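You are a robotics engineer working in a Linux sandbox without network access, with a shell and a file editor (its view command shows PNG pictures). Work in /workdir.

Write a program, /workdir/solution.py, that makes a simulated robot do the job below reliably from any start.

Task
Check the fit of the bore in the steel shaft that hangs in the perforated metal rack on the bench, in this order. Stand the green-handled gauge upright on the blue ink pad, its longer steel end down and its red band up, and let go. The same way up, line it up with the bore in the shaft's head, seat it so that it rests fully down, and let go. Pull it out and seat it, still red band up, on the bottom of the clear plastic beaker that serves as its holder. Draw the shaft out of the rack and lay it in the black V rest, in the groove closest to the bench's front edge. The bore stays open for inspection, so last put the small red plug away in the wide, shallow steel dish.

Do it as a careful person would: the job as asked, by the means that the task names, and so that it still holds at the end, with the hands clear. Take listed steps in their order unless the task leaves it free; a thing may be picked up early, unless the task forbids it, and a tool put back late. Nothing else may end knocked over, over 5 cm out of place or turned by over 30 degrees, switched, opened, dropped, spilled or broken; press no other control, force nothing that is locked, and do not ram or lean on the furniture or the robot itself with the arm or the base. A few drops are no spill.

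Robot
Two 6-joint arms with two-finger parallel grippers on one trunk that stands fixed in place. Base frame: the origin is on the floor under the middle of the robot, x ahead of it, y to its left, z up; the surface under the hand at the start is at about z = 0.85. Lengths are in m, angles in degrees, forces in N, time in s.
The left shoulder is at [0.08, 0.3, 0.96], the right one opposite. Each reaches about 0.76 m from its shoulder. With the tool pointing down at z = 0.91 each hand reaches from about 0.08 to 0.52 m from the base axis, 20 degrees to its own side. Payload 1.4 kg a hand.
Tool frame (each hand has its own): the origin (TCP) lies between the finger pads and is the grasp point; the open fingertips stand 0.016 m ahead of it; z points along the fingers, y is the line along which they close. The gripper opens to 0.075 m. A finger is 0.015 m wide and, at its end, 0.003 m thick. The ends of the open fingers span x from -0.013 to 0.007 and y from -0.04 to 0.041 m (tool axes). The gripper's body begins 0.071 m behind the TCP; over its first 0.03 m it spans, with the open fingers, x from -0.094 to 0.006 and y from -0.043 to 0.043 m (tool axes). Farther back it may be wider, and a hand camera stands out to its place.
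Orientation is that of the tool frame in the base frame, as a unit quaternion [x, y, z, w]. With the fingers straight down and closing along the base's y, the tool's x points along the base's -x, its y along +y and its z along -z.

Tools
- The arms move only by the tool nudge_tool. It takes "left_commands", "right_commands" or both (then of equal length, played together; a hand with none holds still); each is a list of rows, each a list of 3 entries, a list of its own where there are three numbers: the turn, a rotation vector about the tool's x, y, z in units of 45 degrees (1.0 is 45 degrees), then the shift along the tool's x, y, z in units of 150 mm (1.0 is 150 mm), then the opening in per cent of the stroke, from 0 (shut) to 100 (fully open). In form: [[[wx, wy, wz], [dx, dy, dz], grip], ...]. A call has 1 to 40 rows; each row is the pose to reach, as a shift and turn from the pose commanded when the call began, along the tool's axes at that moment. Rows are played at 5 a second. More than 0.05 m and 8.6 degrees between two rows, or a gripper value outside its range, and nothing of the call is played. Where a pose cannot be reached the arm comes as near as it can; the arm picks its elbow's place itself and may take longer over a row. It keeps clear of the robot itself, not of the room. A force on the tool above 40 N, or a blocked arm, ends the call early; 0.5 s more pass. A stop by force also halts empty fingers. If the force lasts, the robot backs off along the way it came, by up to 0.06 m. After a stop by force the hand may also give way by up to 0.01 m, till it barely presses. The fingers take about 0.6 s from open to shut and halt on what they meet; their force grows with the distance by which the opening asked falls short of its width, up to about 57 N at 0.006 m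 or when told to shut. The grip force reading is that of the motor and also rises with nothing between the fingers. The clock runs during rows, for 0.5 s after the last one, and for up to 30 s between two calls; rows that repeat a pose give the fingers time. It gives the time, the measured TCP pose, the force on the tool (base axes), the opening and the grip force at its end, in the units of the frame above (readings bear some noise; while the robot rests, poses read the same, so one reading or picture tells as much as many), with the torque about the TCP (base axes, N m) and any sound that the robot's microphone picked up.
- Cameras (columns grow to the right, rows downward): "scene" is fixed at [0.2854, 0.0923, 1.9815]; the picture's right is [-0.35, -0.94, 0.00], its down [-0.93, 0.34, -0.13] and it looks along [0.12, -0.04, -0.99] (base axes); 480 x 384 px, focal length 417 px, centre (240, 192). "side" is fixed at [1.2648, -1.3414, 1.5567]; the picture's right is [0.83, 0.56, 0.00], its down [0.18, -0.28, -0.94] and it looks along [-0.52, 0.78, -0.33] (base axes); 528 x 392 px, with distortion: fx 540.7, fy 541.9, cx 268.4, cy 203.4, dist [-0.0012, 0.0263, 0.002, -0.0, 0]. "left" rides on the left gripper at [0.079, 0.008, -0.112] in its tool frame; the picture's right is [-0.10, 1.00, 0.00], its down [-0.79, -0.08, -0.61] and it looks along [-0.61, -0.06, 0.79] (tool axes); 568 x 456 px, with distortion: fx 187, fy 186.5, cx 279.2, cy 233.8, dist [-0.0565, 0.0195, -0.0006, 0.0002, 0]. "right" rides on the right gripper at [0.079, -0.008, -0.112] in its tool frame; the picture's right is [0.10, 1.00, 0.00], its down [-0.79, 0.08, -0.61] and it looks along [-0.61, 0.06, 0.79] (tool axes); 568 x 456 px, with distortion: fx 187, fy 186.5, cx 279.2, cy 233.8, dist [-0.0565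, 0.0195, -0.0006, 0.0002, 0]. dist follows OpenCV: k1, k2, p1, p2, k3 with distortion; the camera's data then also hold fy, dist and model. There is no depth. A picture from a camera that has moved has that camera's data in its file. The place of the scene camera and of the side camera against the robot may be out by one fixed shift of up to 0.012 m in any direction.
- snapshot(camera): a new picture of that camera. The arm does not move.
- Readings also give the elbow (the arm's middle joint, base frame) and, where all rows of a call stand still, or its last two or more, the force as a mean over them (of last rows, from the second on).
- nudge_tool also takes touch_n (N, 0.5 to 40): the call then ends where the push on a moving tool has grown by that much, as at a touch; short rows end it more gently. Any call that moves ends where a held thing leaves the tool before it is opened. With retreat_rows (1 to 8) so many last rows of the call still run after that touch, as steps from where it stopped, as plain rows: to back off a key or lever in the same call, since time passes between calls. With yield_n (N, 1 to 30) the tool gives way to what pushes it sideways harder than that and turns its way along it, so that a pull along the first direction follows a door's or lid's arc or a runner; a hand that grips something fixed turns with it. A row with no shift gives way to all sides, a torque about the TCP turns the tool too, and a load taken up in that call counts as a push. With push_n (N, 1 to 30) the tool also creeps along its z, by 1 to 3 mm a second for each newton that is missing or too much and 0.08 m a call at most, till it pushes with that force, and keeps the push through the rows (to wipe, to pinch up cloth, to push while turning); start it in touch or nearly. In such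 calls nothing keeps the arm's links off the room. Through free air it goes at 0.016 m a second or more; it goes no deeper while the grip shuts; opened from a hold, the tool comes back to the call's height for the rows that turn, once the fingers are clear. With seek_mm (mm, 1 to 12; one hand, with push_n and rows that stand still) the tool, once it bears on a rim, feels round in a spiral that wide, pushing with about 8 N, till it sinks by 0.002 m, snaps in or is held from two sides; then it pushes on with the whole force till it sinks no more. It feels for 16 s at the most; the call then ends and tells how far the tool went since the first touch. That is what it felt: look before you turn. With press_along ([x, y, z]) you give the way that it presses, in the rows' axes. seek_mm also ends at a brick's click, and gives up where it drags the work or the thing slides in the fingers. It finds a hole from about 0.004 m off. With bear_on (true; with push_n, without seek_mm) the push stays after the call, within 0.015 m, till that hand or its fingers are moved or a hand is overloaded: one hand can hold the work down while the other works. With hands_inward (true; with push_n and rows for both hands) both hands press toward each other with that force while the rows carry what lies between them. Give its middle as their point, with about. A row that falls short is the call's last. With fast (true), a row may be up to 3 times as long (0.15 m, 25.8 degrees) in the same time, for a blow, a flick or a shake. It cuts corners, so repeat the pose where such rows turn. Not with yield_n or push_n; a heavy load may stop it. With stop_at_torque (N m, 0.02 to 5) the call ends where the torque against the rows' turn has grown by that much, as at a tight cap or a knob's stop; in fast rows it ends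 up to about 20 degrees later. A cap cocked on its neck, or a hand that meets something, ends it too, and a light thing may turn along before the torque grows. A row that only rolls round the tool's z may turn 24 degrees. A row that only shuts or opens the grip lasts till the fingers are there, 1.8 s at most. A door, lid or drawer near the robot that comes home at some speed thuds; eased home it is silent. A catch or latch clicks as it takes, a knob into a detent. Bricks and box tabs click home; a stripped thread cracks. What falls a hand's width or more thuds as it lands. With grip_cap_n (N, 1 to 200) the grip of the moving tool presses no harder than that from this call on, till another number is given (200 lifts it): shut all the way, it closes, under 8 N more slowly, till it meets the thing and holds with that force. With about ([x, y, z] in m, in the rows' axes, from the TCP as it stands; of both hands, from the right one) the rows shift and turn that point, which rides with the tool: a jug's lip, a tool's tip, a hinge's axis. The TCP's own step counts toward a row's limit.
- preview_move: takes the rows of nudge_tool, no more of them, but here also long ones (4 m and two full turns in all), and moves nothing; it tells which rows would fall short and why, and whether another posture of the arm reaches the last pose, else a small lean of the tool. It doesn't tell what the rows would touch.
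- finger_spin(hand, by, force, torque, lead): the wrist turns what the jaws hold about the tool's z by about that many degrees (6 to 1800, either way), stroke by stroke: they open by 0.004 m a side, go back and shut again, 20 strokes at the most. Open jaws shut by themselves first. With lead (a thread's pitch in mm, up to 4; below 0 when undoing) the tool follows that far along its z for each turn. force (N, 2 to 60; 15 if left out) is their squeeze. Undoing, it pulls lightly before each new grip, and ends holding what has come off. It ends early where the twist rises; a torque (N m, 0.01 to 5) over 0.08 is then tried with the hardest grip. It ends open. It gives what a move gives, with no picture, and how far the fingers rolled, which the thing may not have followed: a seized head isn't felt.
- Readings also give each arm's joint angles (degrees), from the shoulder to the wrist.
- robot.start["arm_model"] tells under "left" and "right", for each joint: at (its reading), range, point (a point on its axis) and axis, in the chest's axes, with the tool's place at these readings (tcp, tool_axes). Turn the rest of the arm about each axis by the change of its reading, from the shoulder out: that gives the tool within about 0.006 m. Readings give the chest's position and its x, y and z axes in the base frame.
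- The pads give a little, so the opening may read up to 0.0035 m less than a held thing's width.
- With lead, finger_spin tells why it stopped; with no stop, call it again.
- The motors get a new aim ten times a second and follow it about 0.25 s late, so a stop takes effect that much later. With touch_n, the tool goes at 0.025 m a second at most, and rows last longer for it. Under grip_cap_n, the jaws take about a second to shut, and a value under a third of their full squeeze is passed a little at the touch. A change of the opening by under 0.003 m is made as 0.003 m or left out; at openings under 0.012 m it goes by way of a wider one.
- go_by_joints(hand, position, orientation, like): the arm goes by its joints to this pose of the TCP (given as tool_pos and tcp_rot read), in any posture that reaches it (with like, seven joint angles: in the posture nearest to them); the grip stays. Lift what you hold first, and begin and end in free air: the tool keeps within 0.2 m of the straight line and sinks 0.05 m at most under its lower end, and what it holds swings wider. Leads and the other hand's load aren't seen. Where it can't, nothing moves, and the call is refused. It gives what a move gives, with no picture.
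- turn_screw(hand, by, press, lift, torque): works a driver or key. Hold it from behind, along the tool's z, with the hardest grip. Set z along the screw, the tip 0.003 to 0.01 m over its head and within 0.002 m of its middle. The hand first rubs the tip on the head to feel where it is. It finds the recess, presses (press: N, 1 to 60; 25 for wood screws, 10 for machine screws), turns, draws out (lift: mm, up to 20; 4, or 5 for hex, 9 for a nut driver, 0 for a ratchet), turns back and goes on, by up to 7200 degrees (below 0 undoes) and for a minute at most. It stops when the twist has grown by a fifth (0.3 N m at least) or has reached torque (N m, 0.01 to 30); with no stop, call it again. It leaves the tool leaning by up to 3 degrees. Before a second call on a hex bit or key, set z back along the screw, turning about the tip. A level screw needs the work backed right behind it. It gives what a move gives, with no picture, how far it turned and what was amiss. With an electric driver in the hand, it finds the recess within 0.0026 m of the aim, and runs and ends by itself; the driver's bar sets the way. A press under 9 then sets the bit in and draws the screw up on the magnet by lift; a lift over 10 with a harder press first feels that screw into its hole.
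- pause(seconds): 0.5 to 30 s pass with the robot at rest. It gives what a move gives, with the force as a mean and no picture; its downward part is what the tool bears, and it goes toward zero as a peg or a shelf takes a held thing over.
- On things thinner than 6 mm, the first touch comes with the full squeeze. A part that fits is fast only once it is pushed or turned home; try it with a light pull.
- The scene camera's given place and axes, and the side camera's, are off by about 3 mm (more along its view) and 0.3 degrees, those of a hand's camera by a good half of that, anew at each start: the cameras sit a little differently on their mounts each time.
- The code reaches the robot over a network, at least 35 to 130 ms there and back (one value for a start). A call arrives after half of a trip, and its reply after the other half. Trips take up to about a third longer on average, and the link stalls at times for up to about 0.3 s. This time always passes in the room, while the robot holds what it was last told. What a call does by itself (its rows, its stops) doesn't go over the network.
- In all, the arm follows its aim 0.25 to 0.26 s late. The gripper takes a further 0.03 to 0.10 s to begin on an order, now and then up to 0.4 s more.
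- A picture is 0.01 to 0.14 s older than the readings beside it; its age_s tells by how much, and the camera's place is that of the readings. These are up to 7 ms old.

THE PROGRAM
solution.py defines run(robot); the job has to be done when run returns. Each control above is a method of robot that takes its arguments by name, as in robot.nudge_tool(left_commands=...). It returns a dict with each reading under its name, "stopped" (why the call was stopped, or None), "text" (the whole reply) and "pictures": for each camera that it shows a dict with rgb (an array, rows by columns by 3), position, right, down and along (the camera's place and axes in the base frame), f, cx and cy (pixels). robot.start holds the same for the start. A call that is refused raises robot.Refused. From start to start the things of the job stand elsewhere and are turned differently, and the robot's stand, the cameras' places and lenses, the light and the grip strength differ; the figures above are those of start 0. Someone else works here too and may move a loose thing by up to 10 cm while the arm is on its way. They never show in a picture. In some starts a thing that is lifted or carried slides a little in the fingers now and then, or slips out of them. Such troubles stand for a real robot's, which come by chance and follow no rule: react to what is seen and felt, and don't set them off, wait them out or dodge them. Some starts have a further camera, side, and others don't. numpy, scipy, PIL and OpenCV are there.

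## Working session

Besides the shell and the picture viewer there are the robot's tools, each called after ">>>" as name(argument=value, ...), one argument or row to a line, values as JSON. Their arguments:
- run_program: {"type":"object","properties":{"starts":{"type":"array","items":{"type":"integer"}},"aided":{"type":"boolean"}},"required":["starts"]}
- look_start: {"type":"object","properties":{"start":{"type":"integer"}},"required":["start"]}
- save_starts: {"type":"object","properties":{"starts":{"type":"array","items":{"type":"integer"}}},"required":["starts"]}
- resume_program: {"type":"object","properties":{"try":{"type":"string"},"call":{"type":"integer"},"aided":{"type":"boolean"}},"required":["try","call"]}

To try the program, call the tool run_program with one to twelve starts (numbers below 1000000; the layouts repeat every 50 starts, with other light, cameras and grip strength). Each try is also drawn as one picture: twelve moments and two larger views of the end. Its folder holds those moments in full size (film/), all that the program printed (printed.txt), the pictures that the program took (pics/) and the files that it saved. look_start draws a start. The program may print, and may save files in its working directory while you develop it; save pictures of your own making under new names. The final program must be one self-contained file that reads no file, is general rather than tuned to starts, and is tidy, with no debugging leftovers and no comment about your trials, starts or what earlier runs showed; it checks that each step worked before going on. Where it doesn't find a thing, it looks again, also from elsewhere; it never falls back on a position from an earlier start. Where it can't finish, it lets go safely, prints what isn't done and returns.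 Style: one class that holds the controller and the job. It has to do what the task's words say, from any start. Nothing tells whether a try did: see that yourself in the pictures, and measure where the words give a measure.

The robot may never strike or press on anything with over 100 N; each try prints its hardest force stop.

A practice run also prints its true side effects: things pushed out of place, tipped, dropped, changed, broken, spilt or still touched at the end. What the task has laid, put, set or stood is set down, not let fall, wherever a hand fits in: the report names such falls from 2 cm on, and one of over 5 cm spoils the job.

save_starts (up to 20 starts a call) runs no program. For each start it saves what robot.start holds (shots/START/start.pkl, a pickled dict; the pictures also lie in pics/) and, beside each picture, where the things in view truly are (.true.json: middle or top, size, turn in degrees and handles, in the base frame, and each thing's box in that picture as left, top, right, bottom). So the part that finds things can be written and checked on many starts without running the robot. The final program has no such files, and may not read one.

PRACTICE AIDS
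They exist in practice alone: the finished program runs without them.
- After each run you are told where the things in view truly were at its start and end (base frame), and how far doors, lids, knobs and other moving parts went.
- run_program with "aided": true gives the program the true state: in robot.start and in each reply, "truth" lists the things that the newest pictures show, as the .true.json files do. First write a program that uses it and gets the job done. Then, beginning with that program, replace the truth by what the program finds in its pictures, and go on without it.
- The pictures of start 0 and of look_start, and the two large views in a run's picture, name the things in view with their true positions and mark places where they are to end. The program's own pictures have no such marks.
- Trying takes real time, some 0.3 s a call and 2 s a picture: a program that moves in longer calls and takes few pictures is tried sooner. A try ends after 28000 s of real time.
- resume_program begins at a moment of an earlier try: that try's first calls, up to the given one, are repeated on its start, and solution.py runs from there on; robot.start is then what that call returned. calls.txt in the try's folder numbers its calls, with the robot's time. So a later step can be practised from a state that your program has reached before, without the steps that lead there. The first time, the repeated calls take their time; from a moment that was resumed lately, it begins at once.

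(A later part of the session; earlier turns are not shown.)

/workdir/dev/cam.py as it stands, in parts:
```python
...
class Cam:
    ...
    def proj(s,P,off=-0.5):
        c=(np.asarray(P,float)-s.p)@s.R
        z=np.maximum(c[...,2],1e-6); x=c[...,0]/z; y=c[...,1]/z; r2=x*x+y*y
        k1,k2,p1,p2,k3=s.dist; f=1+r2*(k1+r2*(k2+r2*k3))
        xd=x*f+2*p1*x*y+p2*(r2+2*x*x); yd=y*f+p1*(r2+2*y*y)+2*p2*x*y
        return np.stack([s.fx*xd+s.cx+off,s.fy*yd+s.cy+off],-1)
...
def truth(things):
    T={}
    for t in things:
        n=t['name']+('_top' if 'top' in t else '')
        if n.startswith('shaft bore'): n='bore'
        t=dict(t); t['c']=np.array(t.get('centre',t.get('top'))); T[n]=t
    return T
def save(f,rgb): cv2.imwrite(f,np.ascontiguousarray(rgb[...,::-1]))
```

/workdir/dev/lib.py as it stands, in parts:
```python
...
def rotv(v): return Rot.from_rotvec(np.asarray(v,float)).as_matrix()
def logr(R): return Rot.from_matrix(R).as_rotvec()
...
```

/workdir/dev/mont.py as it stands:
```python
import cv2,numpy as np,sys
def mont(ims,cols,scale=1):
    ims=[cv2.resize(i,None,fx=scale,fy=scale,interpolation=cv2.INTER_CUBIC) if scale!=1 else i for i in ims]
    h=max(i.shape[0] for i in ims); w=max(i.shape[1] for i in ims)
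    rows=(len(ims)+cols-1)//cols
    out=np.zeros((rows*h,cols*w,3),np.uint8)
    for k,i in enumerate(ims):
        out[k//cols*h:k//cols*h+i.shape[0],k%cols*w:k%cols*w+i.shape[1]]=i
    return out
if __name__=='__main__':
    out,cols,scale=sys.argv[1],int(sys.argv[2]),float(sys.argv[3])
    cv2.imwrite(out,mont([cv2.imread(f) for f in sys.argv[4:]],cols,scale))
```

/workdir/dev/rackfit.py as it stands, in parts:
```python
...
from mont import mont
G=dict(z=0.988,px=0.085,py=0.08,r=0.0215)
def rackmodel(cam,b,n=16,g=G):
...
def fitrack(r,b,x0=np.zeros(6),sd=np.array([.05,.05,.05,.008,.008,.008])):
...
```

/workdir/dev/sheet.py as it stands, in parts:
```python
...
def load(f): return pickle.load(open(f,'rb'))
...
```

View /workdir/v/a.png

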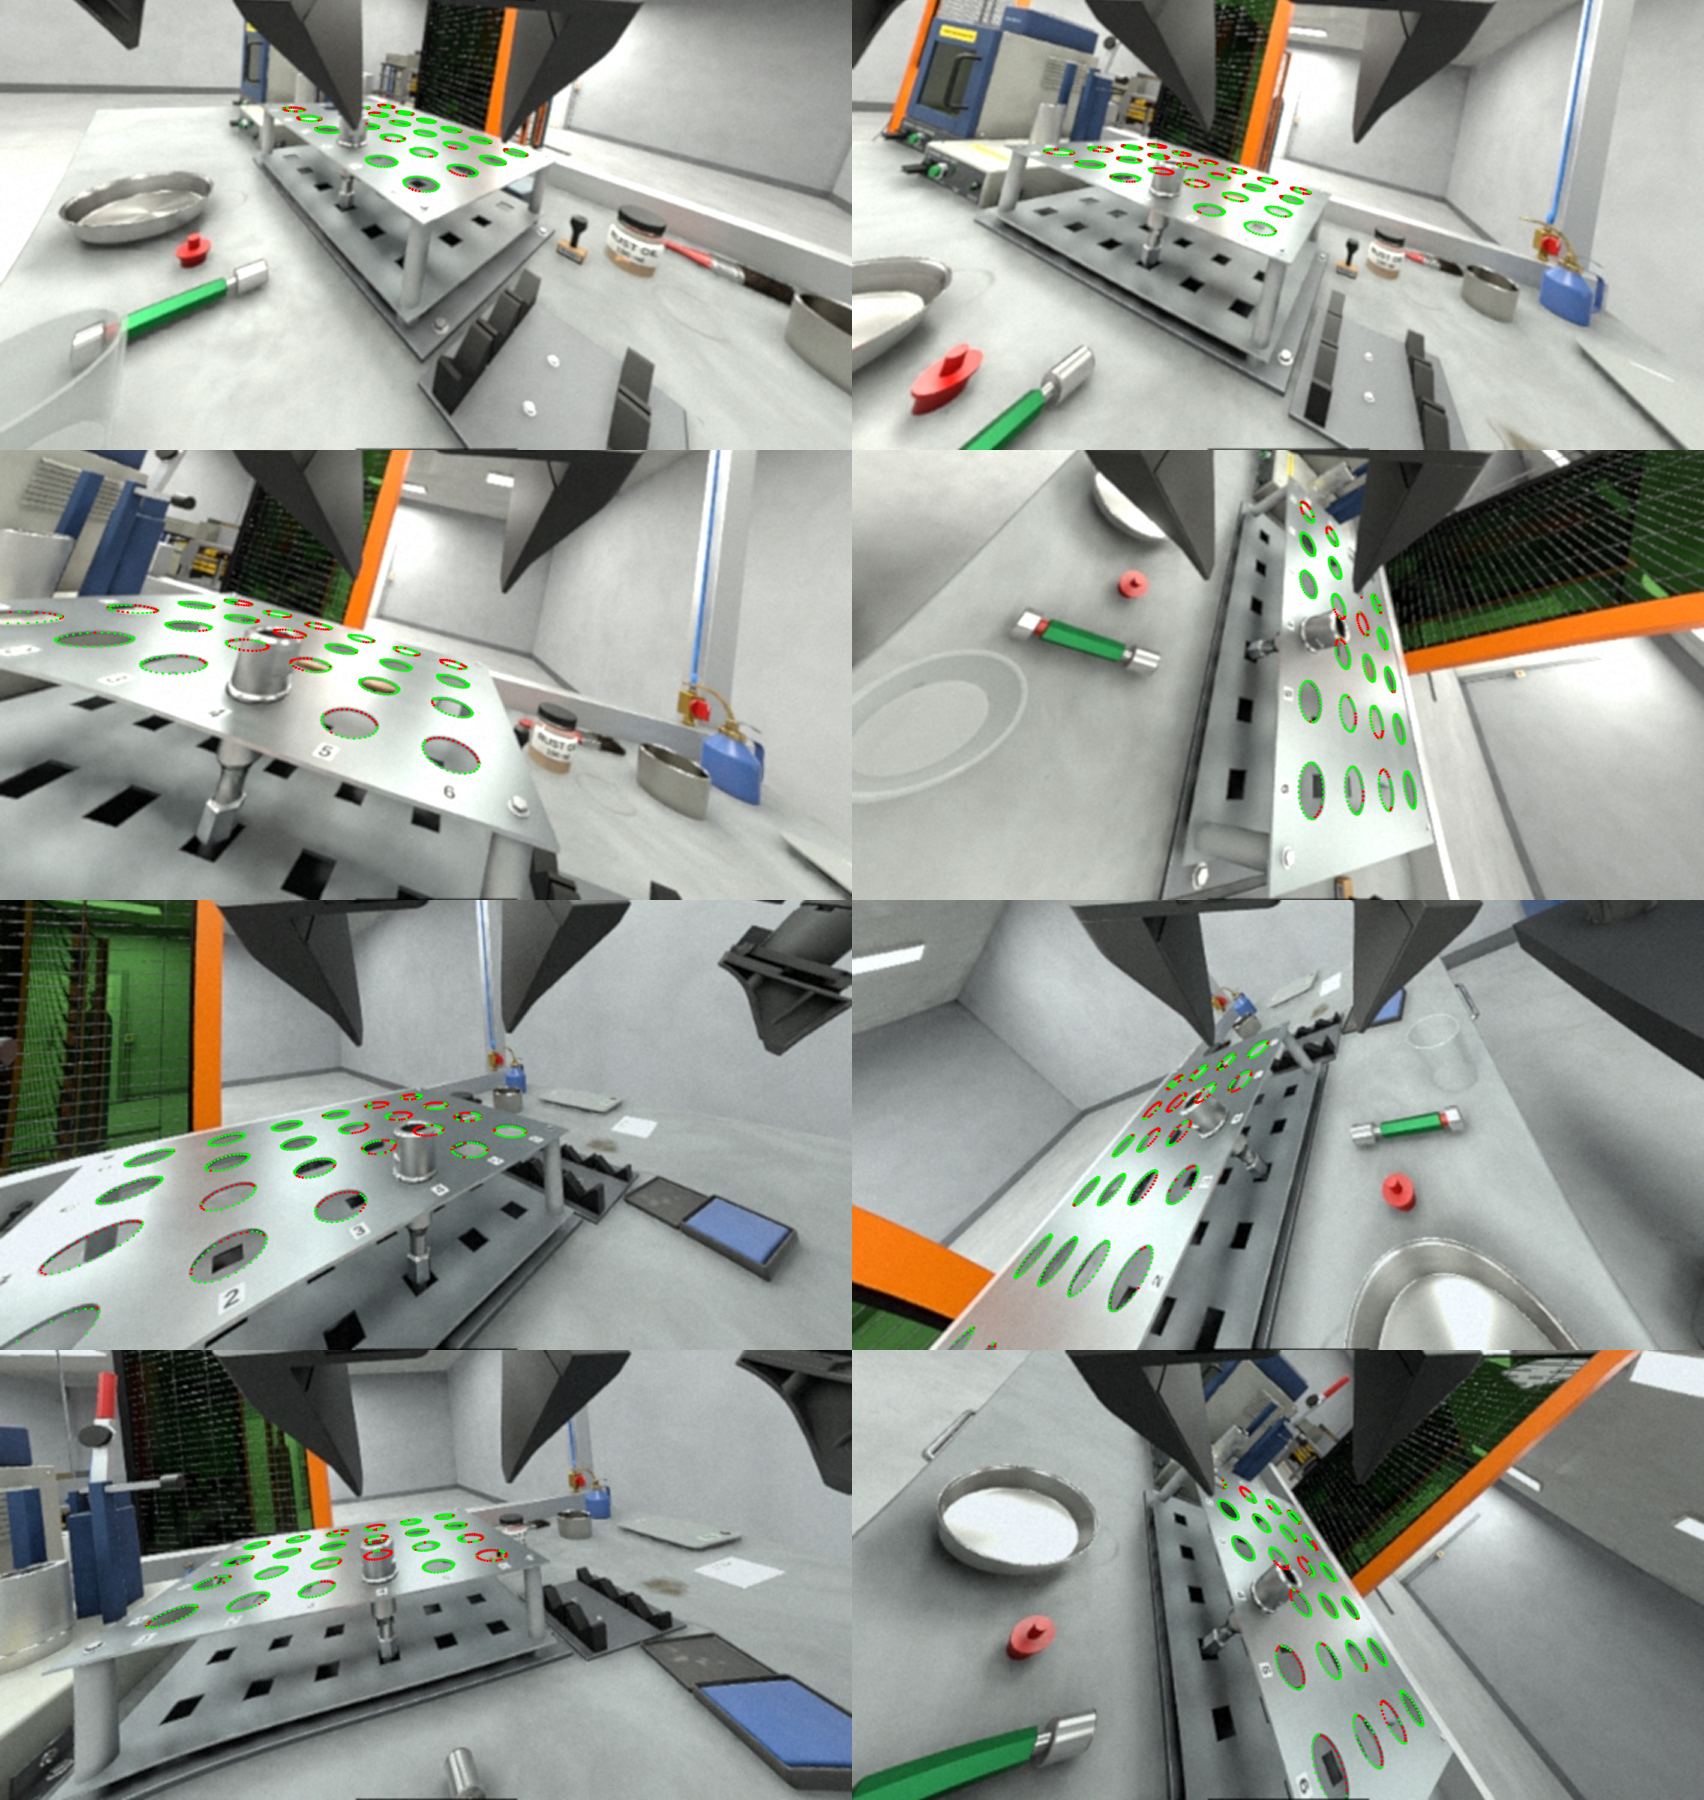

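```bash
cd /workdir; python3 dev/rackfit.py runs/007_start1 runs/007_start3 >/dev/null; cat > /tmp/t.py <<'E'
import sys; sys.path.insert(0,'/workdir/dev')
from fit import *
for run in ['runs/007_start0','runs/007_start1']:
  for o in pickle.load(open(run+'/rackfit.pkl','rb')):
    if o['fit']<0.6: continue
    h=o['hand']; r=o['read']; p=np.array(r[h+'_tool_pos']); R=Rot.from_quat(r[h+'_tcp_rot']).as_matrix()
    q=ik(h,p,R)[0]; q2=ik(h,p+o['x'][3:],rotv(o['x'][:3])@R)[0]
    print(run[-1],h[0],q.round(0).astype(int),(q2-q).round(1),'sum %.1f'%(q2-q)[1:4].sum())
E
python3 /tmp/t.py
```

```text
0 r [  7  16  62  57  69 -20] [ 0.6  2.3 -2.6  4.   2.7 -6. ] sum 3.7
0 r [  7   9  60  51  69 -12] [ 1.2  2.3 -2.6  4.   3.  -6.2] sum 3.8
0 r [19 24 58 35 80 -5] [ 0.6  4.  -5.4  5.5  2.4 -6.6] sum 4.1
0 r [ 16  26  50  44  66 -14] [ 1.1  4.2 -5.9  5.5  2.9 -6.3] sum 3.9
0 r [  4  14  72  34  55 -18] [ 1.   2.6 -2.7  3.8  2.6 -6. ] sum 3.7
0 r [ 22  -4  90  31  69 -14] [ 0.8  2.5 -1.4  2.7  2.6 -6.4] sum 3.8
0 r [ 31  -8  87  44 107  10] [ 1.4  1.4  0.4  1.9  3.4 -6. ] sum 3.7
0 r [ 37  -6  91  41 117  19] [ 0.5  1.8 -0.5  2.5  2.3 -6.5] sum 3.8
0 r [ 39  -1  87  33 113  12] [ 0.3  2.7 -2.2  3.6  2.2 -6.8] sum 4.1
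0 r [ 42  17  60  45 111  12] [ 0.5  3.3 -3.1  3.8  2.  -7. ] sum 4.0
0 r [ 35  35  42  45 122  19] [ 0.5  4.8 -6.8  5.8  1.9 -7. ] sum 3.8
0 r [ 36  40  36  44 114  14] [ 0.2  4.8 -6.8  5.9  1.9 -7. ] sum 4.0
0 r [ 41  33  38  61 108  15] [ 0.2  4.  -4.6  4.5  2.2 -7. ] sum 3.9
0 r [35 27 38 72 92  2] [ 1.   3.6 -3.8  4.1  3.  -6.2] sum 3.9
0 r [15  9 55 72 87 -3] [ 1.   1.2 -0.8  3.3  2.6 -6. ] sum 3.6
0 r [ 23  27  50  48  91 -34] [ 0.8  4.  -5.   4.8  2.9 -6.3] sum 3.7
0 r [ 54  29  48  62 124 -39] [-0.1  3.9 -4.4  4.   1.9 -7.3] sum 3.5
0 r [ 50  16  94  -5 142 -49] [ 0.2  3.2 -2.4  2.   1.5 -8.1] sum 2.8
0 r [ 14 -26 120  10  74 -63] [ 1.3  1.7 -1.5  3.3  3.1 -6.5] sum 3.5
0 r [33 -2 79 41 88 71] [ 1.3  1.8 -0.5  2.6  3.1 -6.6] sum 3.9
0 l [-3 -5 77 58 82 -7] [-0.4  1.5 -1.5  2.9 -0.2  1.8] sum 3.0
0 l [  4   4  71  50  69 -14] [-0.9  1.6 -0.9  2.2 -0.6  1.3] sum 2.8
0 l [ 12   9  70  45  70 -13] [-0.8  2.2 -2.4  3.6 -0.3  1. ] sum 3.3
0 l [ 20  -1  80  49  72 -13] [-0.7  1.7 -1.1  2.6 -0.1  1.2] sum 3.1
0 l [  4  -9  86  46  58 -19] [-0.3  1.6 -0.9  2.4 -0.2  1.3] sum 3.1
0 l [  3 -17 105  26  71  -9] [-0.3  1.9 -0.6  1.8 -0.1  1.3] sum 3.0
0 l [-25  -3  98  19  39 -19] [ 0.4  1.9 -1.3  2.   0.5  2.2] sum 2.6
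0 l [  3  -5  87  57  63 -51] [-0.8  1.6 -0.5  1.7 -0.5  1.4] sum 2.8
0 l [ 24 -10  89  53  86 -51] [-0.7  1.   0.5  1.3 -0.2  1.1] sum 2.7
0 l [ -4   5  50  78  77 -12] [-0.9  1.1 -0.3  1.7 -0.9  1.2] sum 2.5
0 l [-18  12  56  60  49 -27] [-0.3  1.8 -1.3  2.  -0.5  2.1] sum 2.4
0 l [33 10 71 47 94  3] [-0.7  1.5 -0.7  2.3 -0.2  0.7] sum 3.0
0 l [ 20  14  58  63 111  20] [-0.5  1.5 -1.3  2.3 -0.4  0.9] sum 2.5
0 l [ 44   8  67  56 117  21] [-0.7  0.5  1.2  0.7  0.2  0.3] sum 2.4
0 l [ 25  17  62  43 113  14] [-0.4  1.8 -1.6  2.4 -0.4  0.8] sum 2.6
0 l [ 18  16  61  65 102  79] [-0.5  1.4 -0.6  1.8 -0.   0.9] sum 2.6
0 l [ 4  3 86 48 80 73] [-0.4  1.5 -0.6  2.   0.1  1.4] sum 2.9
0 l [ 35  19  90  -3 133 101] [-1.1  1.3 -0.6  2.  -1.4  0.3] sum 2.7
0 l [ 49  24  46  76 139 111] [-0.7 -0.4  2.4 -0.2  0.2  0. ] sum 1.8
1 r [ 9  4 69 50 80 23] [ 1.2 -0.9  1.3  0.4  2.7 -4.7] sum 0.9
1 r [ 1  6 60 71 77 21] [ 1.4 -1.5  1.9  0.1  2.4 -4.1] sum 0.6
1 r [ 27  15  41  75 105  14] [ 1.6 -0.4  0.9  0.7  2.8 -4.4] sum 1.2
1 r [ 45  27  44  58 115  19] [ 1.2  1.1 -0.7  1.1  2.5 -5.2] sum 1.5
1 r [ 34  10  64  54 112  16] [ 1.6  0.4  0.3  0.7  2.7 -4.8] sum 1.4
1 r [ 31  -6  91  33 106   8] [ 1.4  0.5  0.2  0.7  2.4 -5.1] sum 1.4
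1 r [ 46   9  86  17 109   8] [ 0.7  1.  -0.3  0.7  1.9 -5.8] sum 1.5
1 r [31  6 80 36 78 -7] [ 1.2  0.7 -0.1  0.9  2.5 -5.1] sum 1.4
1 r [ 14  -6  93  33  61 -19] [ 1.5 -0.6  1.5 -0.4  2.9 -4.6] sum 0.6
1 r [  7  -6  92  31  65 -12] [ 1.1 -0.7  1.4  0.1  2.2 -4.9] sum 0.8
1 r [  1  -6  92  48  60 -26] [ 0.5 -1.3  2.8 -1.3  1.3 -4.3] sum 0.2
1 r [13 21 63 34 75 -8] [ 0.6 -0.   0.4  0.8  2.  -5.2] sum 1.1
1 r [34 36 49 32 87 -2] [ 0.8  1.  -0.4  0.7  2.4 -5.7] sum 1.3
1 r [  0  17  61  59  64 -26] [ 0.6 -1.3  2.6 -0.8  1.7 -4.3] sum 0.5
1 r [ 38  33  27  74  89 -19] [ 1.2  0.3  0.7  0.3  2.8 -5. ] sum 1.3
1 r [ 50  18  67  54 121 -43] [ 0.7  0.8  0.2  0.4  2.1 -5.4] sum 1.3
1 r [  6  14  99 -11  54 -95] [ 0.3  0.3 -0.8  2.1  1.5 -5.5] sum 1.5
1 r [-2 -2 96 21 53 27] [ 0.7 -0.5  0.7  0.8  1.8 -4.7] sum 1.1
1 r [24 -7 84 42 80 66] [ 2.1 -0.3  1.   0.3  3.6 -4.7] sum 1.0
1 r [ 30   3  78  39 100  55] [ 1.5  0.4  0.1  0.8  2.9 -4.9] sum 1.3
1 r [-12  19  64  75  49  30] [ 0.6 -2.   2.6 -0.6  1.5 -4. ] sum 0.0
1 l [16 -1 75 62 82 -8] [ 0.7 -2.3  2.2 -1.1  1.7  1.5] sum -1.2
1 l [30  5 71 55 80 -9] [ 1.5 -1.9  2.3 -1.4  2.7  1.5] sum -1.1
1 l [27  6 75 45 93  2] [ 1.4 -2.2  2.8 -1.7  2.   1.2] sum -1.1
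1 l [ 39  18  62  46 119  20] [ 1.4 -1.9  3.3 -2.3  2.3  1.2] sum -0.9
1 l [ 39   8  65  56 128  27] [ 1.9 -1.4  2.2 -1.2  2.7  1.9] sum -0.4
1 l [ 40  20  41  63 109  13] [ 2.1 -2.7  4.5 -2.7  2.8  1.4] sum -0.9
1 l [ 32  18  48  71 101  12] [ 1.9 -2.5  3.9 -2.4  2.4  1.7] sum -1.0
1 l [ 54  27  38  65 124  25] [ 1.9 -2.1  4.3 -2.6  2.8  1.5] sum -0.4
1 l [ 8 -9 84 42 65 -6] [ 0.6 -2.4  2.5 -1.5  1.5  1.1] sum -1.4
1 l [-10   7  64  53  56 -21] [-0.4 -2.8  3.7 -2.3  0.5  1.1] sum -1.4
1 l [-12   9  66  58  42 -35] [-0.7 -2.5  3.3 -1.9  0.7  0.9] sum -1.2
1 l [  2  23  57  40  58 -17] [ 0.1 -2.6  3.6 -2.   1.5  0.9] sum -1.0
1 l [-11  36  30  58  48 -25] [-0.2 -5.2  9.4 -5.7  0.8  1.1] sum -1.4
1 l [-13  21  67  54  38  23] [-0.1 -2.7  3.8 -2.4  0.9  1.1] sum -1.2
1 l [ 33  -6  86  51  92 -45] [ 1.4 -2.3  3.  -2.2  2.5  1.7] sum -1.5
```

```bash
cd /workdir; cat > /tmp/t.py <<'E'
import sys; sys.path.insert(0,'/workdir/dev')
from fit import *
from scipy.optimize import least_squares
def grav(h,q):
    p,R,P,A=fk(h,q,True)
    ms=[(1,(P[1]+P[2])/2,1.2),(2,(P[2]+P[3])/2,1.0),(3,(P[3]+P[4])/2,0.45),(4,P[4]+R[:,2]*0.02,0.4),(5,p+R@[-0.044,0,-0.09],0.7)]
    t=np.zeros(6)
    for k,c,m in ms:
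        for j in range(k+1): t[j]+=np.cross(c-P[j],[0,0,-9.81*m])@A[j]
    return t
D={}
for run in ['runs/007_start0','runs/007_start1','runs/007_start3']:
  for o in pickle.load(open(run+'/rackfit.pkl','rb')):
    if o['fit']<0.6: continue
    h=o['hand']; r=o['read']; p=np.array(r[h+'_tool_pos']); R=Rot.from_quat(r[h+'_tcp_rot']).as_matrix()
    q=ik(h,p,R)[0]; D.setdefault((run[-1],h),[]).append((q,p+o['x'][3:],rotv(o['x'][:3])@R,grav(h,q)))
def run(name,use):
  print(name)
  for (s,h),L in D.items():
    def res(x):
        x=x*use; out=[]
        for q,p,R,g in L:
            p1,R1=fk(h,q+x[:6]+np.r_[0,x[12]*g[1],x[13]*g[2],x[14]*g[3:6]])
            p1=p1+x[6:9]/1e3+R1@x[9:12]/1e3
            out.append(np.r_[(p1-p)*1e3,np.degrees(logr(R1@R.T))*5])
        return np.r_[np.ravel(out),x*0.05]
    z=least_squares(res,np.zeros(15),loss='soft_l1',f_scale=1.5); r=res(z.x)[:-15].reshape(-1,6)
    print(s,h[0],(z.x*use)[use>0].round(2),'rms',np.sqrt((r**2).mean(0)/[1,1,1,25,25,25]).round(2))
run('offsets',np.r_[np.ones(6),np.zeros(9)])
run('offsets+base',np.r_[np.ones(9),np.zeros(6)])
run('offsets+tool',np.r_[np.ones(6),0,0,0,1,1,1,0,0,0])
run('offsets+base+grav',np.r_[np.ones(9),0,0,0,1,1,1])
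run('all',np.ones(15))
E
python3 /tmp/t.py
```

```text
offsets
0 r [ 0.65  2.57 -2.25  3.55  2.41 -6.57] rms [3.37 1.78 2.63 0.2  0.19 0.29]
0 l [-0.57  1.58 -0.98  2.35 -0.21  1.18] rms [1.12 2.03 1.68 0.33 0.31 0.27]
1 r [ 0.92  0.03  0.59  0.55  2.11 -5.09] rms [2.78 2.26 2.1  0.48 0.26 0.33]
1 l [ 0.81 -2.32  3.02 -1.83  1.68  1.12] rms [1.88 5.26 2.73 0.36 0.21 0.32]
3 r [ 1.07 -0.61  0.44 -0.3   2.51 -1.48] rms [1.64 2.59 1.41 0.3  0.18 0.32]
3 l [ 1.1  -0.41  1.01  0.14  2.92 -0.67] rms [1.4  2.03 1.44 0.33 0.19 0.19]
offsets+base
0 r [-0.1   1.12 -1.29  4.03  1.88 -6.99  4.78  8.28 -3.79] rms [1.88 1.74 1.96 0.15 0.25 0.31]
0 l [-0.15  0.51 -0.18  2.6   0.07  1.44  6.07  1.32 -1.61] rms [0.77 1.18 1.5  0.36 0.25 0.25]
1 r [-0.71  0.63 -0.66  1.26  0.9  -5.98 -5.98  9.77 -2.18] rms [1.06 1.17 1.79 0.32 0.31 0.25]
1 l [  0.13   0.43   0.4   -1.97   1.23   0.77 -13.71  -0.42   1.92] rms [1.01 1.47 1.31 0.33 0.16 0.26]
3 r [ 0.12  0.4   0.02 -0.81  1.88 -1.98 -7.41  5.27  3.04] rms [0.84 1.12 1.02 0.22 0.15 0.24]
3 l [ 0.58  0.16  0.19  0.34  2.55 -0.97 -3.74 -2.56 -0.73] rms [1.1  1.7  1.28 0.32 0.18 0.18]
offsets+tool
0 r [ 0.56  1.81 -1.47  3.54  2.35 -6.62 -2.13  0.47  3.93] rms [2.92 1.72 2.28 0.18 0.19 0.29]
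0 l [-0.5   1.18 -0.89  2.63 -0.15  1.23 -0.46  0.63  2.92] rms [0.89 1.73 1.59 0.34 0.29 0.26]
1 r [ 0.57  0.31 -0.03  0.84  1.86 -5.3   2.18  3.34 -0.13] rms [2.53 1.83 1.88 0.45 0.21 0.31]
1 l [ 0.41 -0.44  1.16 -1.89  1.43  0.9   4.38 -4.02 -8.06] rms [0.86 1.91 1.77 0.35 0.14 0.27]
3 r [ 0.88 -0.35  0.63 -0.73  2.4  -1.6  -0.77  2.6  -2.78] rms [1.28 2.01 1.71 0.28 0.14 0.3 ]
3 l [ 0.96  0.14  0.62  0.    2.82 -0.78  1.08 -1.73 -2.88] rms [1.21 1.35 1.19 0.32 0.18 0.18]
offsets+base+grav
0 r [ 0.01  0.2  -0.8   3.42  1.97 -6.93  6.55  8.45 -3.96  0.07 -0.02  0.51] rms [1.54 1.75 2.06 0.15 0.23 0.28]
0 l [-0.09  0.57 -2.42  3.14  0.12  1.47  6.07  1.61 -3.05  0.01  0.3  -0.17] rms [0.69 1.22 1.47 0.36 0.18 0.26]
1 r [-0.73  0.86 -3.77  2.11  0.9  -6.   -6.42  9.78 -3.86  0.01  0.4  -0.31] rms [0.87 1.2  1.73 0.33 0.24 0.26]
1 l [  0.14   0.31   1.13  -2.24   1.23   0.77 -13.57  -0.41   2.41   0.    -0.09   0.11] rms [1.02 1.45 1.29 0.33 0.18 0.25]
3 r [ 0.11  0.3  -0.98 -0.6   1.87 -2.   -7.4   5.35  2.65  0.02  0.15 -0.07] rms [0.81 1.13 1.01 0.22 0.13 0.24]
3 l [ 0.59 -0.1   0.44 -0.36  2.56 -0.98 -2.89 -2.94 -1.61  0.02 -0.06  0.8 ] rms [0.97 1.58 1.25 0.34 0.2  0.13]
all
0 r [-0.04  0.07 -1.13  3.74  1.92 -6.94  6.56 10.95 -4.88  0.56 -2.22 -0.48  0.07  0.03  0.36] rms [1.22 1.79 1.99 0.15 0.24 0.29]
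0 l [-0.08  0.55 -2.33  3.02  0.12  1.48  5.89  1.53 -3.38 -0.45  0.17  0.21  0.01  0.28 -0.03] rms [0.67 1.25 1.42 0.37 0.18 0.25]
1 r [-0.64  0.87 -3.11  1.64  0.97 -5.95 -5.93  9.29 -1.04  2.01  0.1  -0.01  0.01  0.34 -0.21] rms [0.65 1.02 1.55 0.33 0.23 0.26]
1 l [  0.15   0.4    0.52  -1.79   1.26   0.77 -10.34  -0.09   2.58   2.7   -1.66  -1.62   0.    -0.04  -0.05] rms [0.87 1.04 1.23 0.32 0.16 0.26]
3 r [  0.1    0.49  -1.32  -0.94   1.86  -2.01 -10.82   3.91   5.17  -0.05   0.17   3.33   0.02   0.2    0.07] rms [0.77 0.95 0.99 0.23 0.13 0.23]
3 l [ 0.47  0.15 -0.6   0.49  2.47 -1.06 -0.88 -3.52 -3.77  0.66 -1.63 -3.23  0.02  0.04  0.26] rms [0.74 1.2  0.95 0.32 0.19 0.16]
```

```bash
cd /workdir; cat > dev/meas.py <<'E'
import sys; sys.path.insert(0,'/workdir/dev')
from fit import *
import rackfit
from mont import mont
CAL={'right':np.array([-0.1,1.12,-1.29,4.03,1.88,-6.99,4.78,8.28,-3.79]),'left':np.array([-0.15,0.51,-0.18,2.6,0.07,1.44,6.07,1.32,-1.61])}
def truecam(f,rack=False):
    r=pickle.load(open(f,'rb')); h=r['cam']; c=Cam(r['pic']); p=np.array(r['read'][h+'_tool_pos']); R=Rot.from_quat(r['read'][h+'_tcp_rot']).as_matrix()
    p1,R1=fk(h,ik(h,p,R)[0]+CAL[h][:6]); p1=p1+CAL[h][6:]/1e3
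    x=np.r_[logr(R1@R.T),p1-p]
    if rack:
        x1,info,_=rackfit.fitrack(r,truth(r['truth'])['bore']['c'],x,np.array([.01,.01,.01,.003,.003,.003])); print('rack',np.degrees(x1-x)[:3].round(2),((x1-x)[3:]*1e3).round(1),round(info['fit'],2)); x=x1
    D=rotv(x[:3]); c.p=p+x[3:]+D@(c.p-p); c.R=D@c.R
    return c
def plane(c,o,u,v,ur,vr,res=0.0002,grid=0.01):
    U,V=np.meshgrid(np.arange(ur[0],ur[1],res),np.arange(vr[1],vr[0],-res))
    uv=c.proj(o+U[...,None]*u+V[...,None]*v).astype(np.float32); im=cv2.remap(c.rgb,uv[...,0],uv[...,1],cv2.INTER_CUBIC)
    for g in np.arange(np.ceil(ur[0]/grid)*grid,ur[1],grid):
        x=int(round((g-ur[0])/res)); im[::6,min(x,im.shape[1]-1)]=(255,255,0); cv2.putText(im,'%d'%round(g*1e3),(x+2,12),0,0.4,(255,0,255),1)
    for g in np.arange(np.ceil(vr[0]/grid)*grid,vr[1],grid):
        y=int(round((vr[1]-g)/res)); im[min(y,im.shape[0]-1),::6]=(255,255,0); cv2.putText(im,'%d'%round(g*1e3),(2,y-2),0,0.4,(255,0,255),1)
    return im
def facing(c,o,ax):
    u=np.cross(o-c.p,ax); return u/np.linalg.norm(u)
E
cat > /tmp/t.py <<'E'
import sys; sys.path.insert(0,'/workdir/dev')
from meas import *
Z=np.array([0,0,1.]); X=np.array([1.,0,0]);Y=np.array([0,1.,0])
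o=np.array([0.65,0.082,0.85]); ims=[]
for f,rk in [('005_left_shaft',1),('006_left_shaft2',1),('009_left_shaft5',0),('010_left_shaft6',0)]:
    c=truecam(f'runs/006_start0/snap_{f}.pkl',rk); ims.append(plane(c,o,facing(c,o,Z),Z,(-0.04,0.04),(-0.005,0.205)))
a=mont(ims,4); ims=[]
for f,z in [('007_left_shaft3',1.038),('005_left_shaft',1.038)]:
    c=truecam(f'runs/006_start0/snap_{f}.pkl',1); ims.append(plane(c,np.r_[o[:2],z],-Y,X,(-0.04,0.04),(-0.04,0.04)))
c=truecam('runs/006_start0/snap_004_left_plug2.pkl'); o=np.array([0.457,0.109,0.85]); ims.append(plane(c,o,facing(c,o,Z),Z,(-0.04,0.04),(-0.02,0.06)))
c=truecam('runs/006_start0/snap_003_left_plug.pkl'); ims.append(plane(c,o,facing(c,o,Z),Z,(-0.04,0.04),(-0.02,0.06)))
save('v/a.png',np.vstack([a,mont(ims,4)]))
o=np.array([0.447,0.03,0.863]); ims=[]
for f,rk in [('006_start0/snap_000_left_gauge',0),('006_start0/snap_001_left_gauge2',0),('005_start0/snap_005_right_gauge',0),('005_start0/snap_006_right_gauge2',0),('007_start0/snap_019_right_c',1),('007_start0/snap_001_right_c',1)]:
    c=truecam(f'runs/{f}.pkl',rk); ims.append(plane(c,o,X,facing(c,o,X),(-0.085,0.085),(-0.025,0.025)))
save('v/b.png',mont(ims,2))
E
python3 /tmp/t.py
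```

```text
rack [ 0.06 -0.14 -0.56] [ 1.2 -2.3  0.1] 0.61
rack [ 0.31  0.17 -0.47] [ 2.2 -2.2  2.5] 0.54
rack [ 0.29  0.42 -0.55] [ 3.  -1.9 -2. ] 0.62
rack [ 0.06 -0.14 -0.56] [ 1.2 -2.3  0.1] 0.61
rack [ 0.01 -0.24  0.13] [ 1.9  0.6 -0.4] 0.83
rack [ 0.08  0.07 -0.48] [ 0.9 -2.3  0.6] 0.8
```

View /workdir/v/a.png

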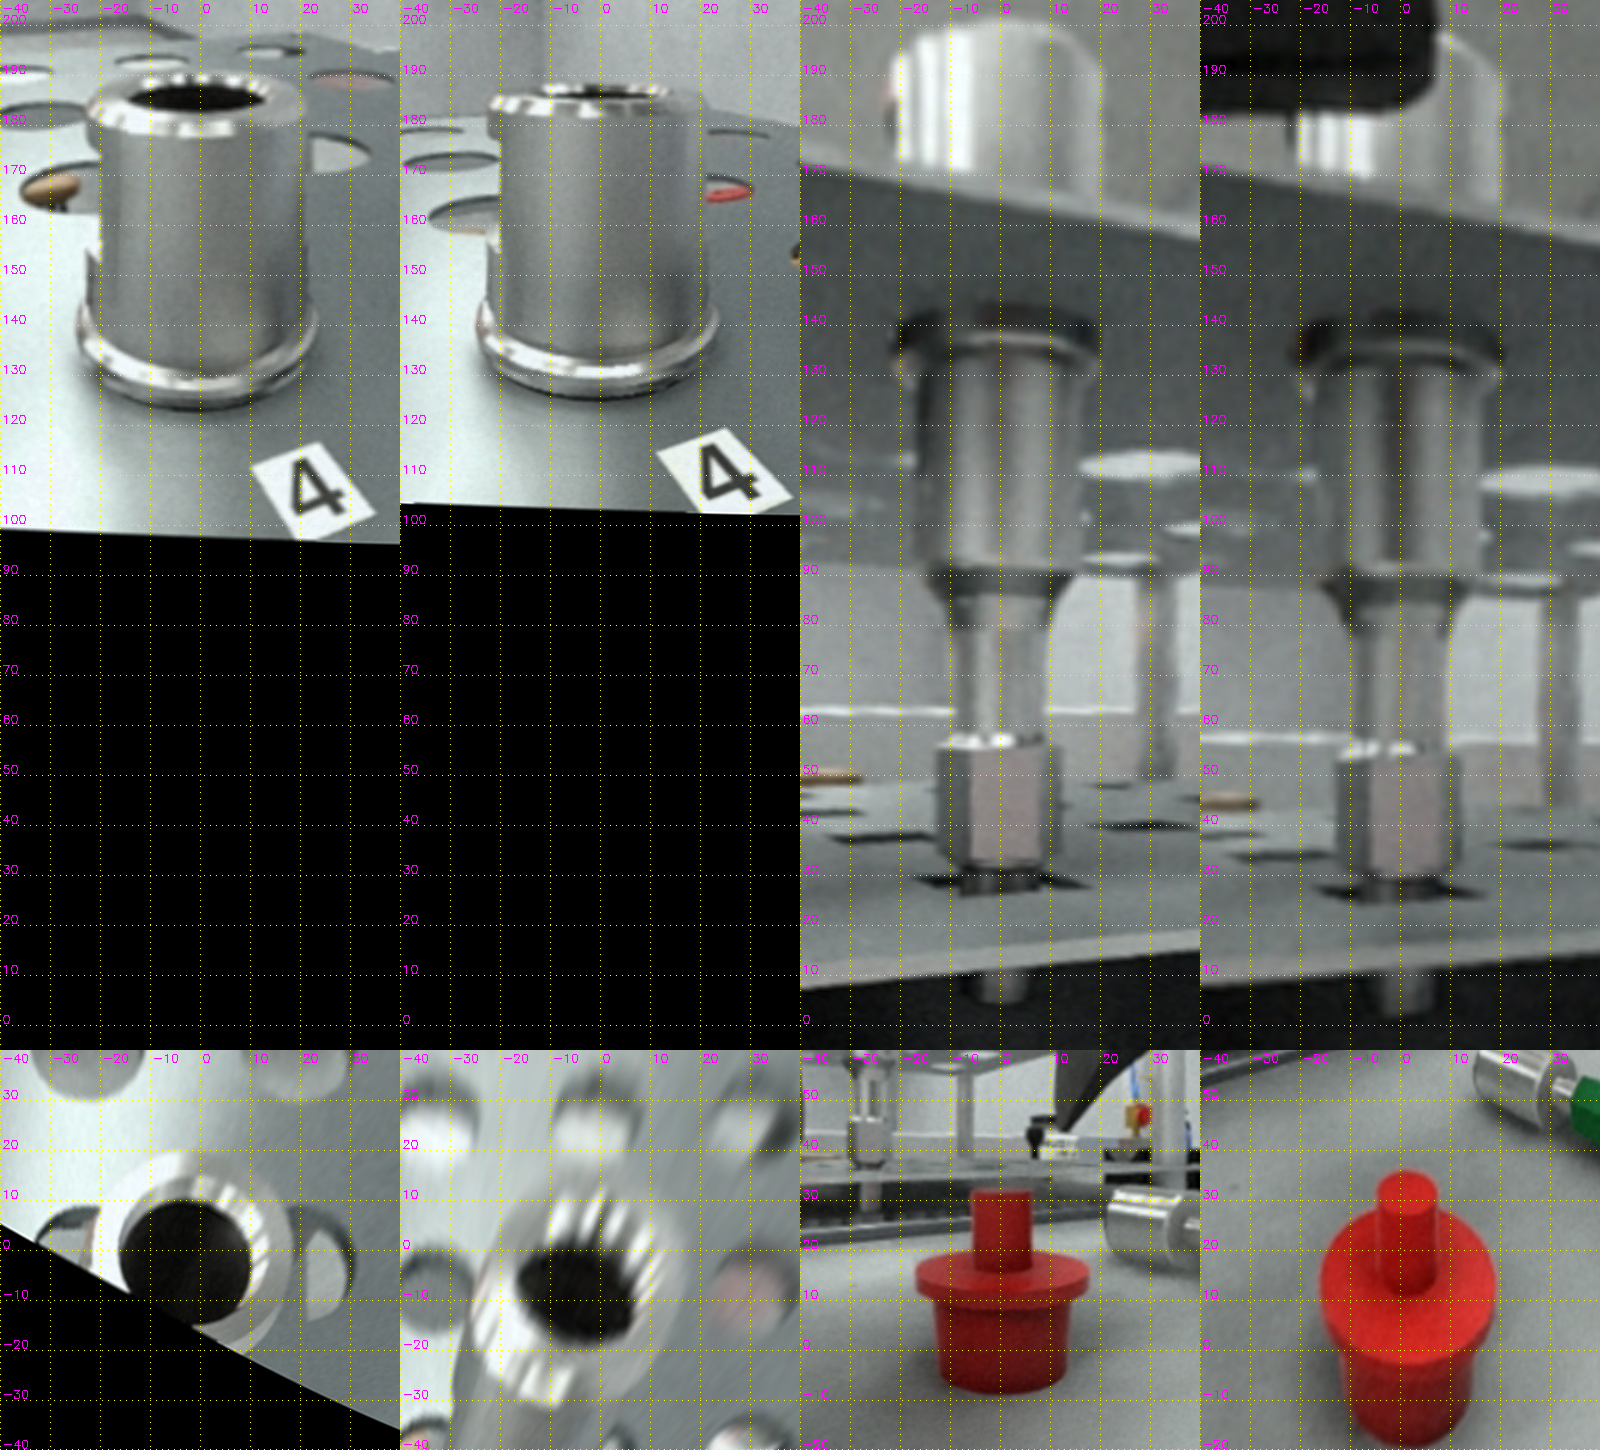

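View /workdir/v/b.png

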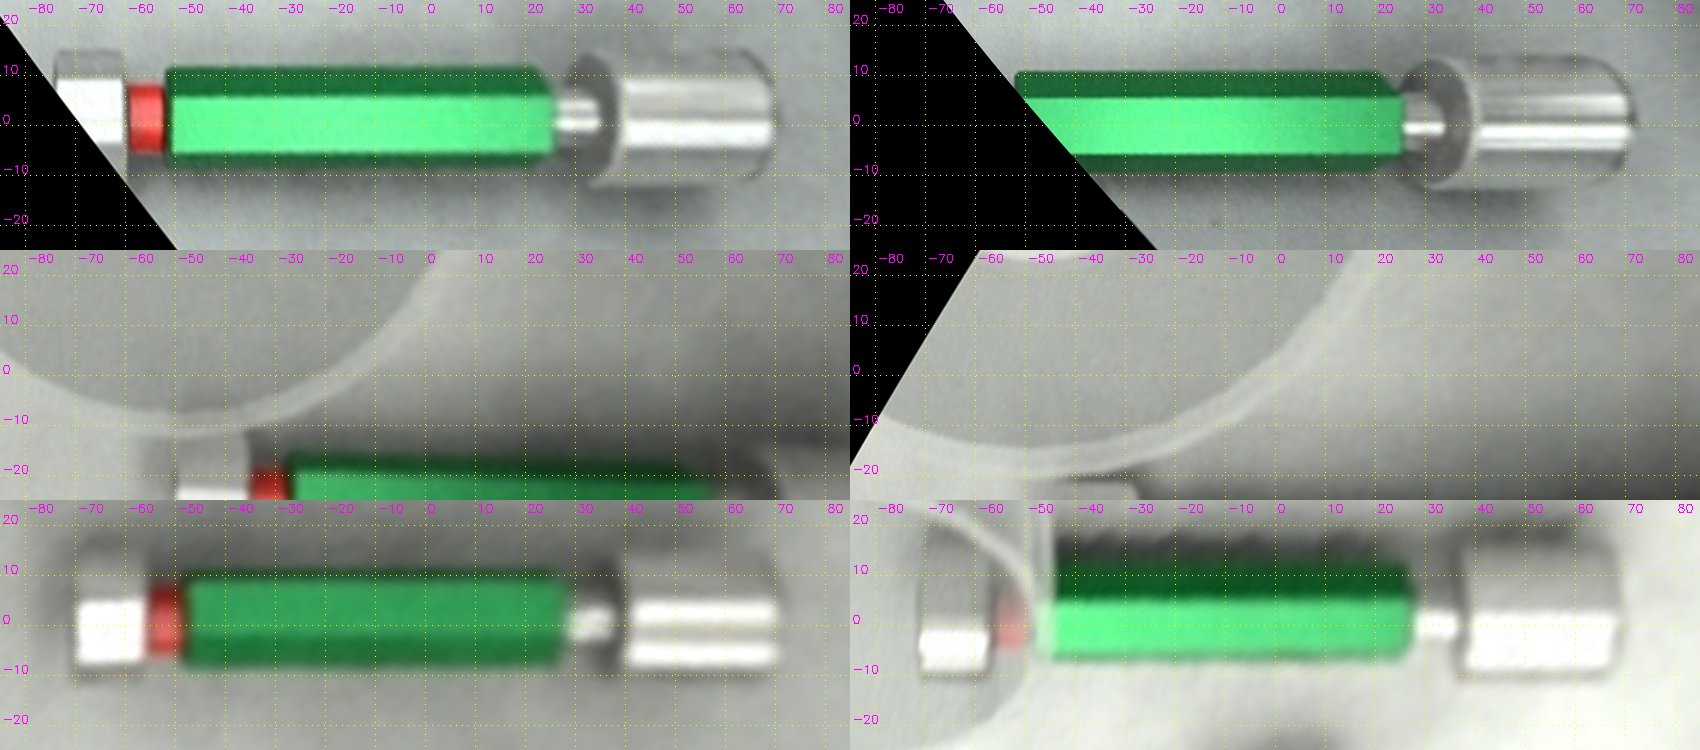

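```bash
cd /workdir; sed -i 's/G=dict(z=0.988/G=dict(z=0.991/' dev/rackfit.py; sed -i 's/8.28,-3.79/8.28,-0.79/; s/1.32,-1.61/1.32,1.39/' dev/meas.py
cat > /tmp/t.py <<'E'
import sys; sys.path.insert(0,'/workdir/dev')
from meas import *
Z=np.array([0,0,1.]); X=np.array([1.,0,0]);Y=np.array([0,1.,0])
ims=[]
o=np.array([0.61,-0.25,0.85])
c=truecam('runs/007_start0/snap_001_right_c.pkl',1)
ims.append(plane(c,o+[0,0,0.006],-Y,X,(-0.11,0.11),(-0.05,0.16),0.0004))
ims.append(plane(c,o+[0,0,0.04],-Y,X,(-0.11,0.11),(-0.05,0.16),0.0004))
c=truecam('runs/006_start0/snap_014_right_v2.pkl')
ims.append(plane(c,o+[0,0,0.006],-Y,X,(-0.11,0.11),(-0.05,0.16),0.0004))
a=mont(ims,3); ims=[]
ims.append(plane(c,o+[-0.026,0,0],-Y,Z,(-0.1,0.1),(-0.01,0.06),0.000242))
ims.append(plane(c,o+[0,0.045,0],X,Z,(-0.05,0.15),(-0.01,0.06),0.000242))
c=truecam('runs/007_start0/snap_023_left_c.pkl',1)
ims.append(plane(c,o+[0,-0.05,0],X,Z,(-0.05,0.15),(-0.01,0.06),0.000242))
c=truecam('runs/007_start0/snap_001_right_c.pkl',1)
ims.append(plane(c,o+[0,0.045,0],X,Z,(-0.05,0.15),(-0.01,0.06),0.000242))
b=mont(ims,2); ims=[]
c=truecam('runs/007_start0/snap_029_left_c.pkl',1); o=np.array([0.373,-0.048,0.85])
ims.append(plane(c,o+[0,0,0.085],-Y,X,(-0.05,0.05),(-0.05,0.05),0.00025))
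ims.append(plane(c,o+[0,0,0.003],-Y,X,(-0.05,0.05),(-0.05,0.05),0.00025))
c=truecam('runs/007_start0/snap_042_left_c.pkl',1); o=np.array([0.42,0.237,0.85])
ims.append(plane(c,o+[0,0,0.042],-Y,X,(-0.1,0.1),(-0.1,0.1),0.0005,0.02))
ims.append(plane(c,o+[0,0,0.003],-Y,X,(-0.1,0.1),(-0.1,0.1),0.0005,0.02))
save('v/a.png',mont([a,b,mont(ims,4)],1))
E
python3 /tmp/t.py
```

```text
rack [ 0.08  0.07 -0.48] [ 0.9 -2.3  0.6] 0.8
rack [-0.52 -0.    0.19] [-1.1 -0.2  1.5] 0.72
rack [ 0.08  0.07 -0.48] [ 0.9 -2.3  0.6] 0.8
rack [-0.29  0.06  0.01] [ 1.  -1.3  1.4] 0.63
rack [ 0.56  0.18 -0.58] [ 0.5  1.5 -1.9] 0.76
```

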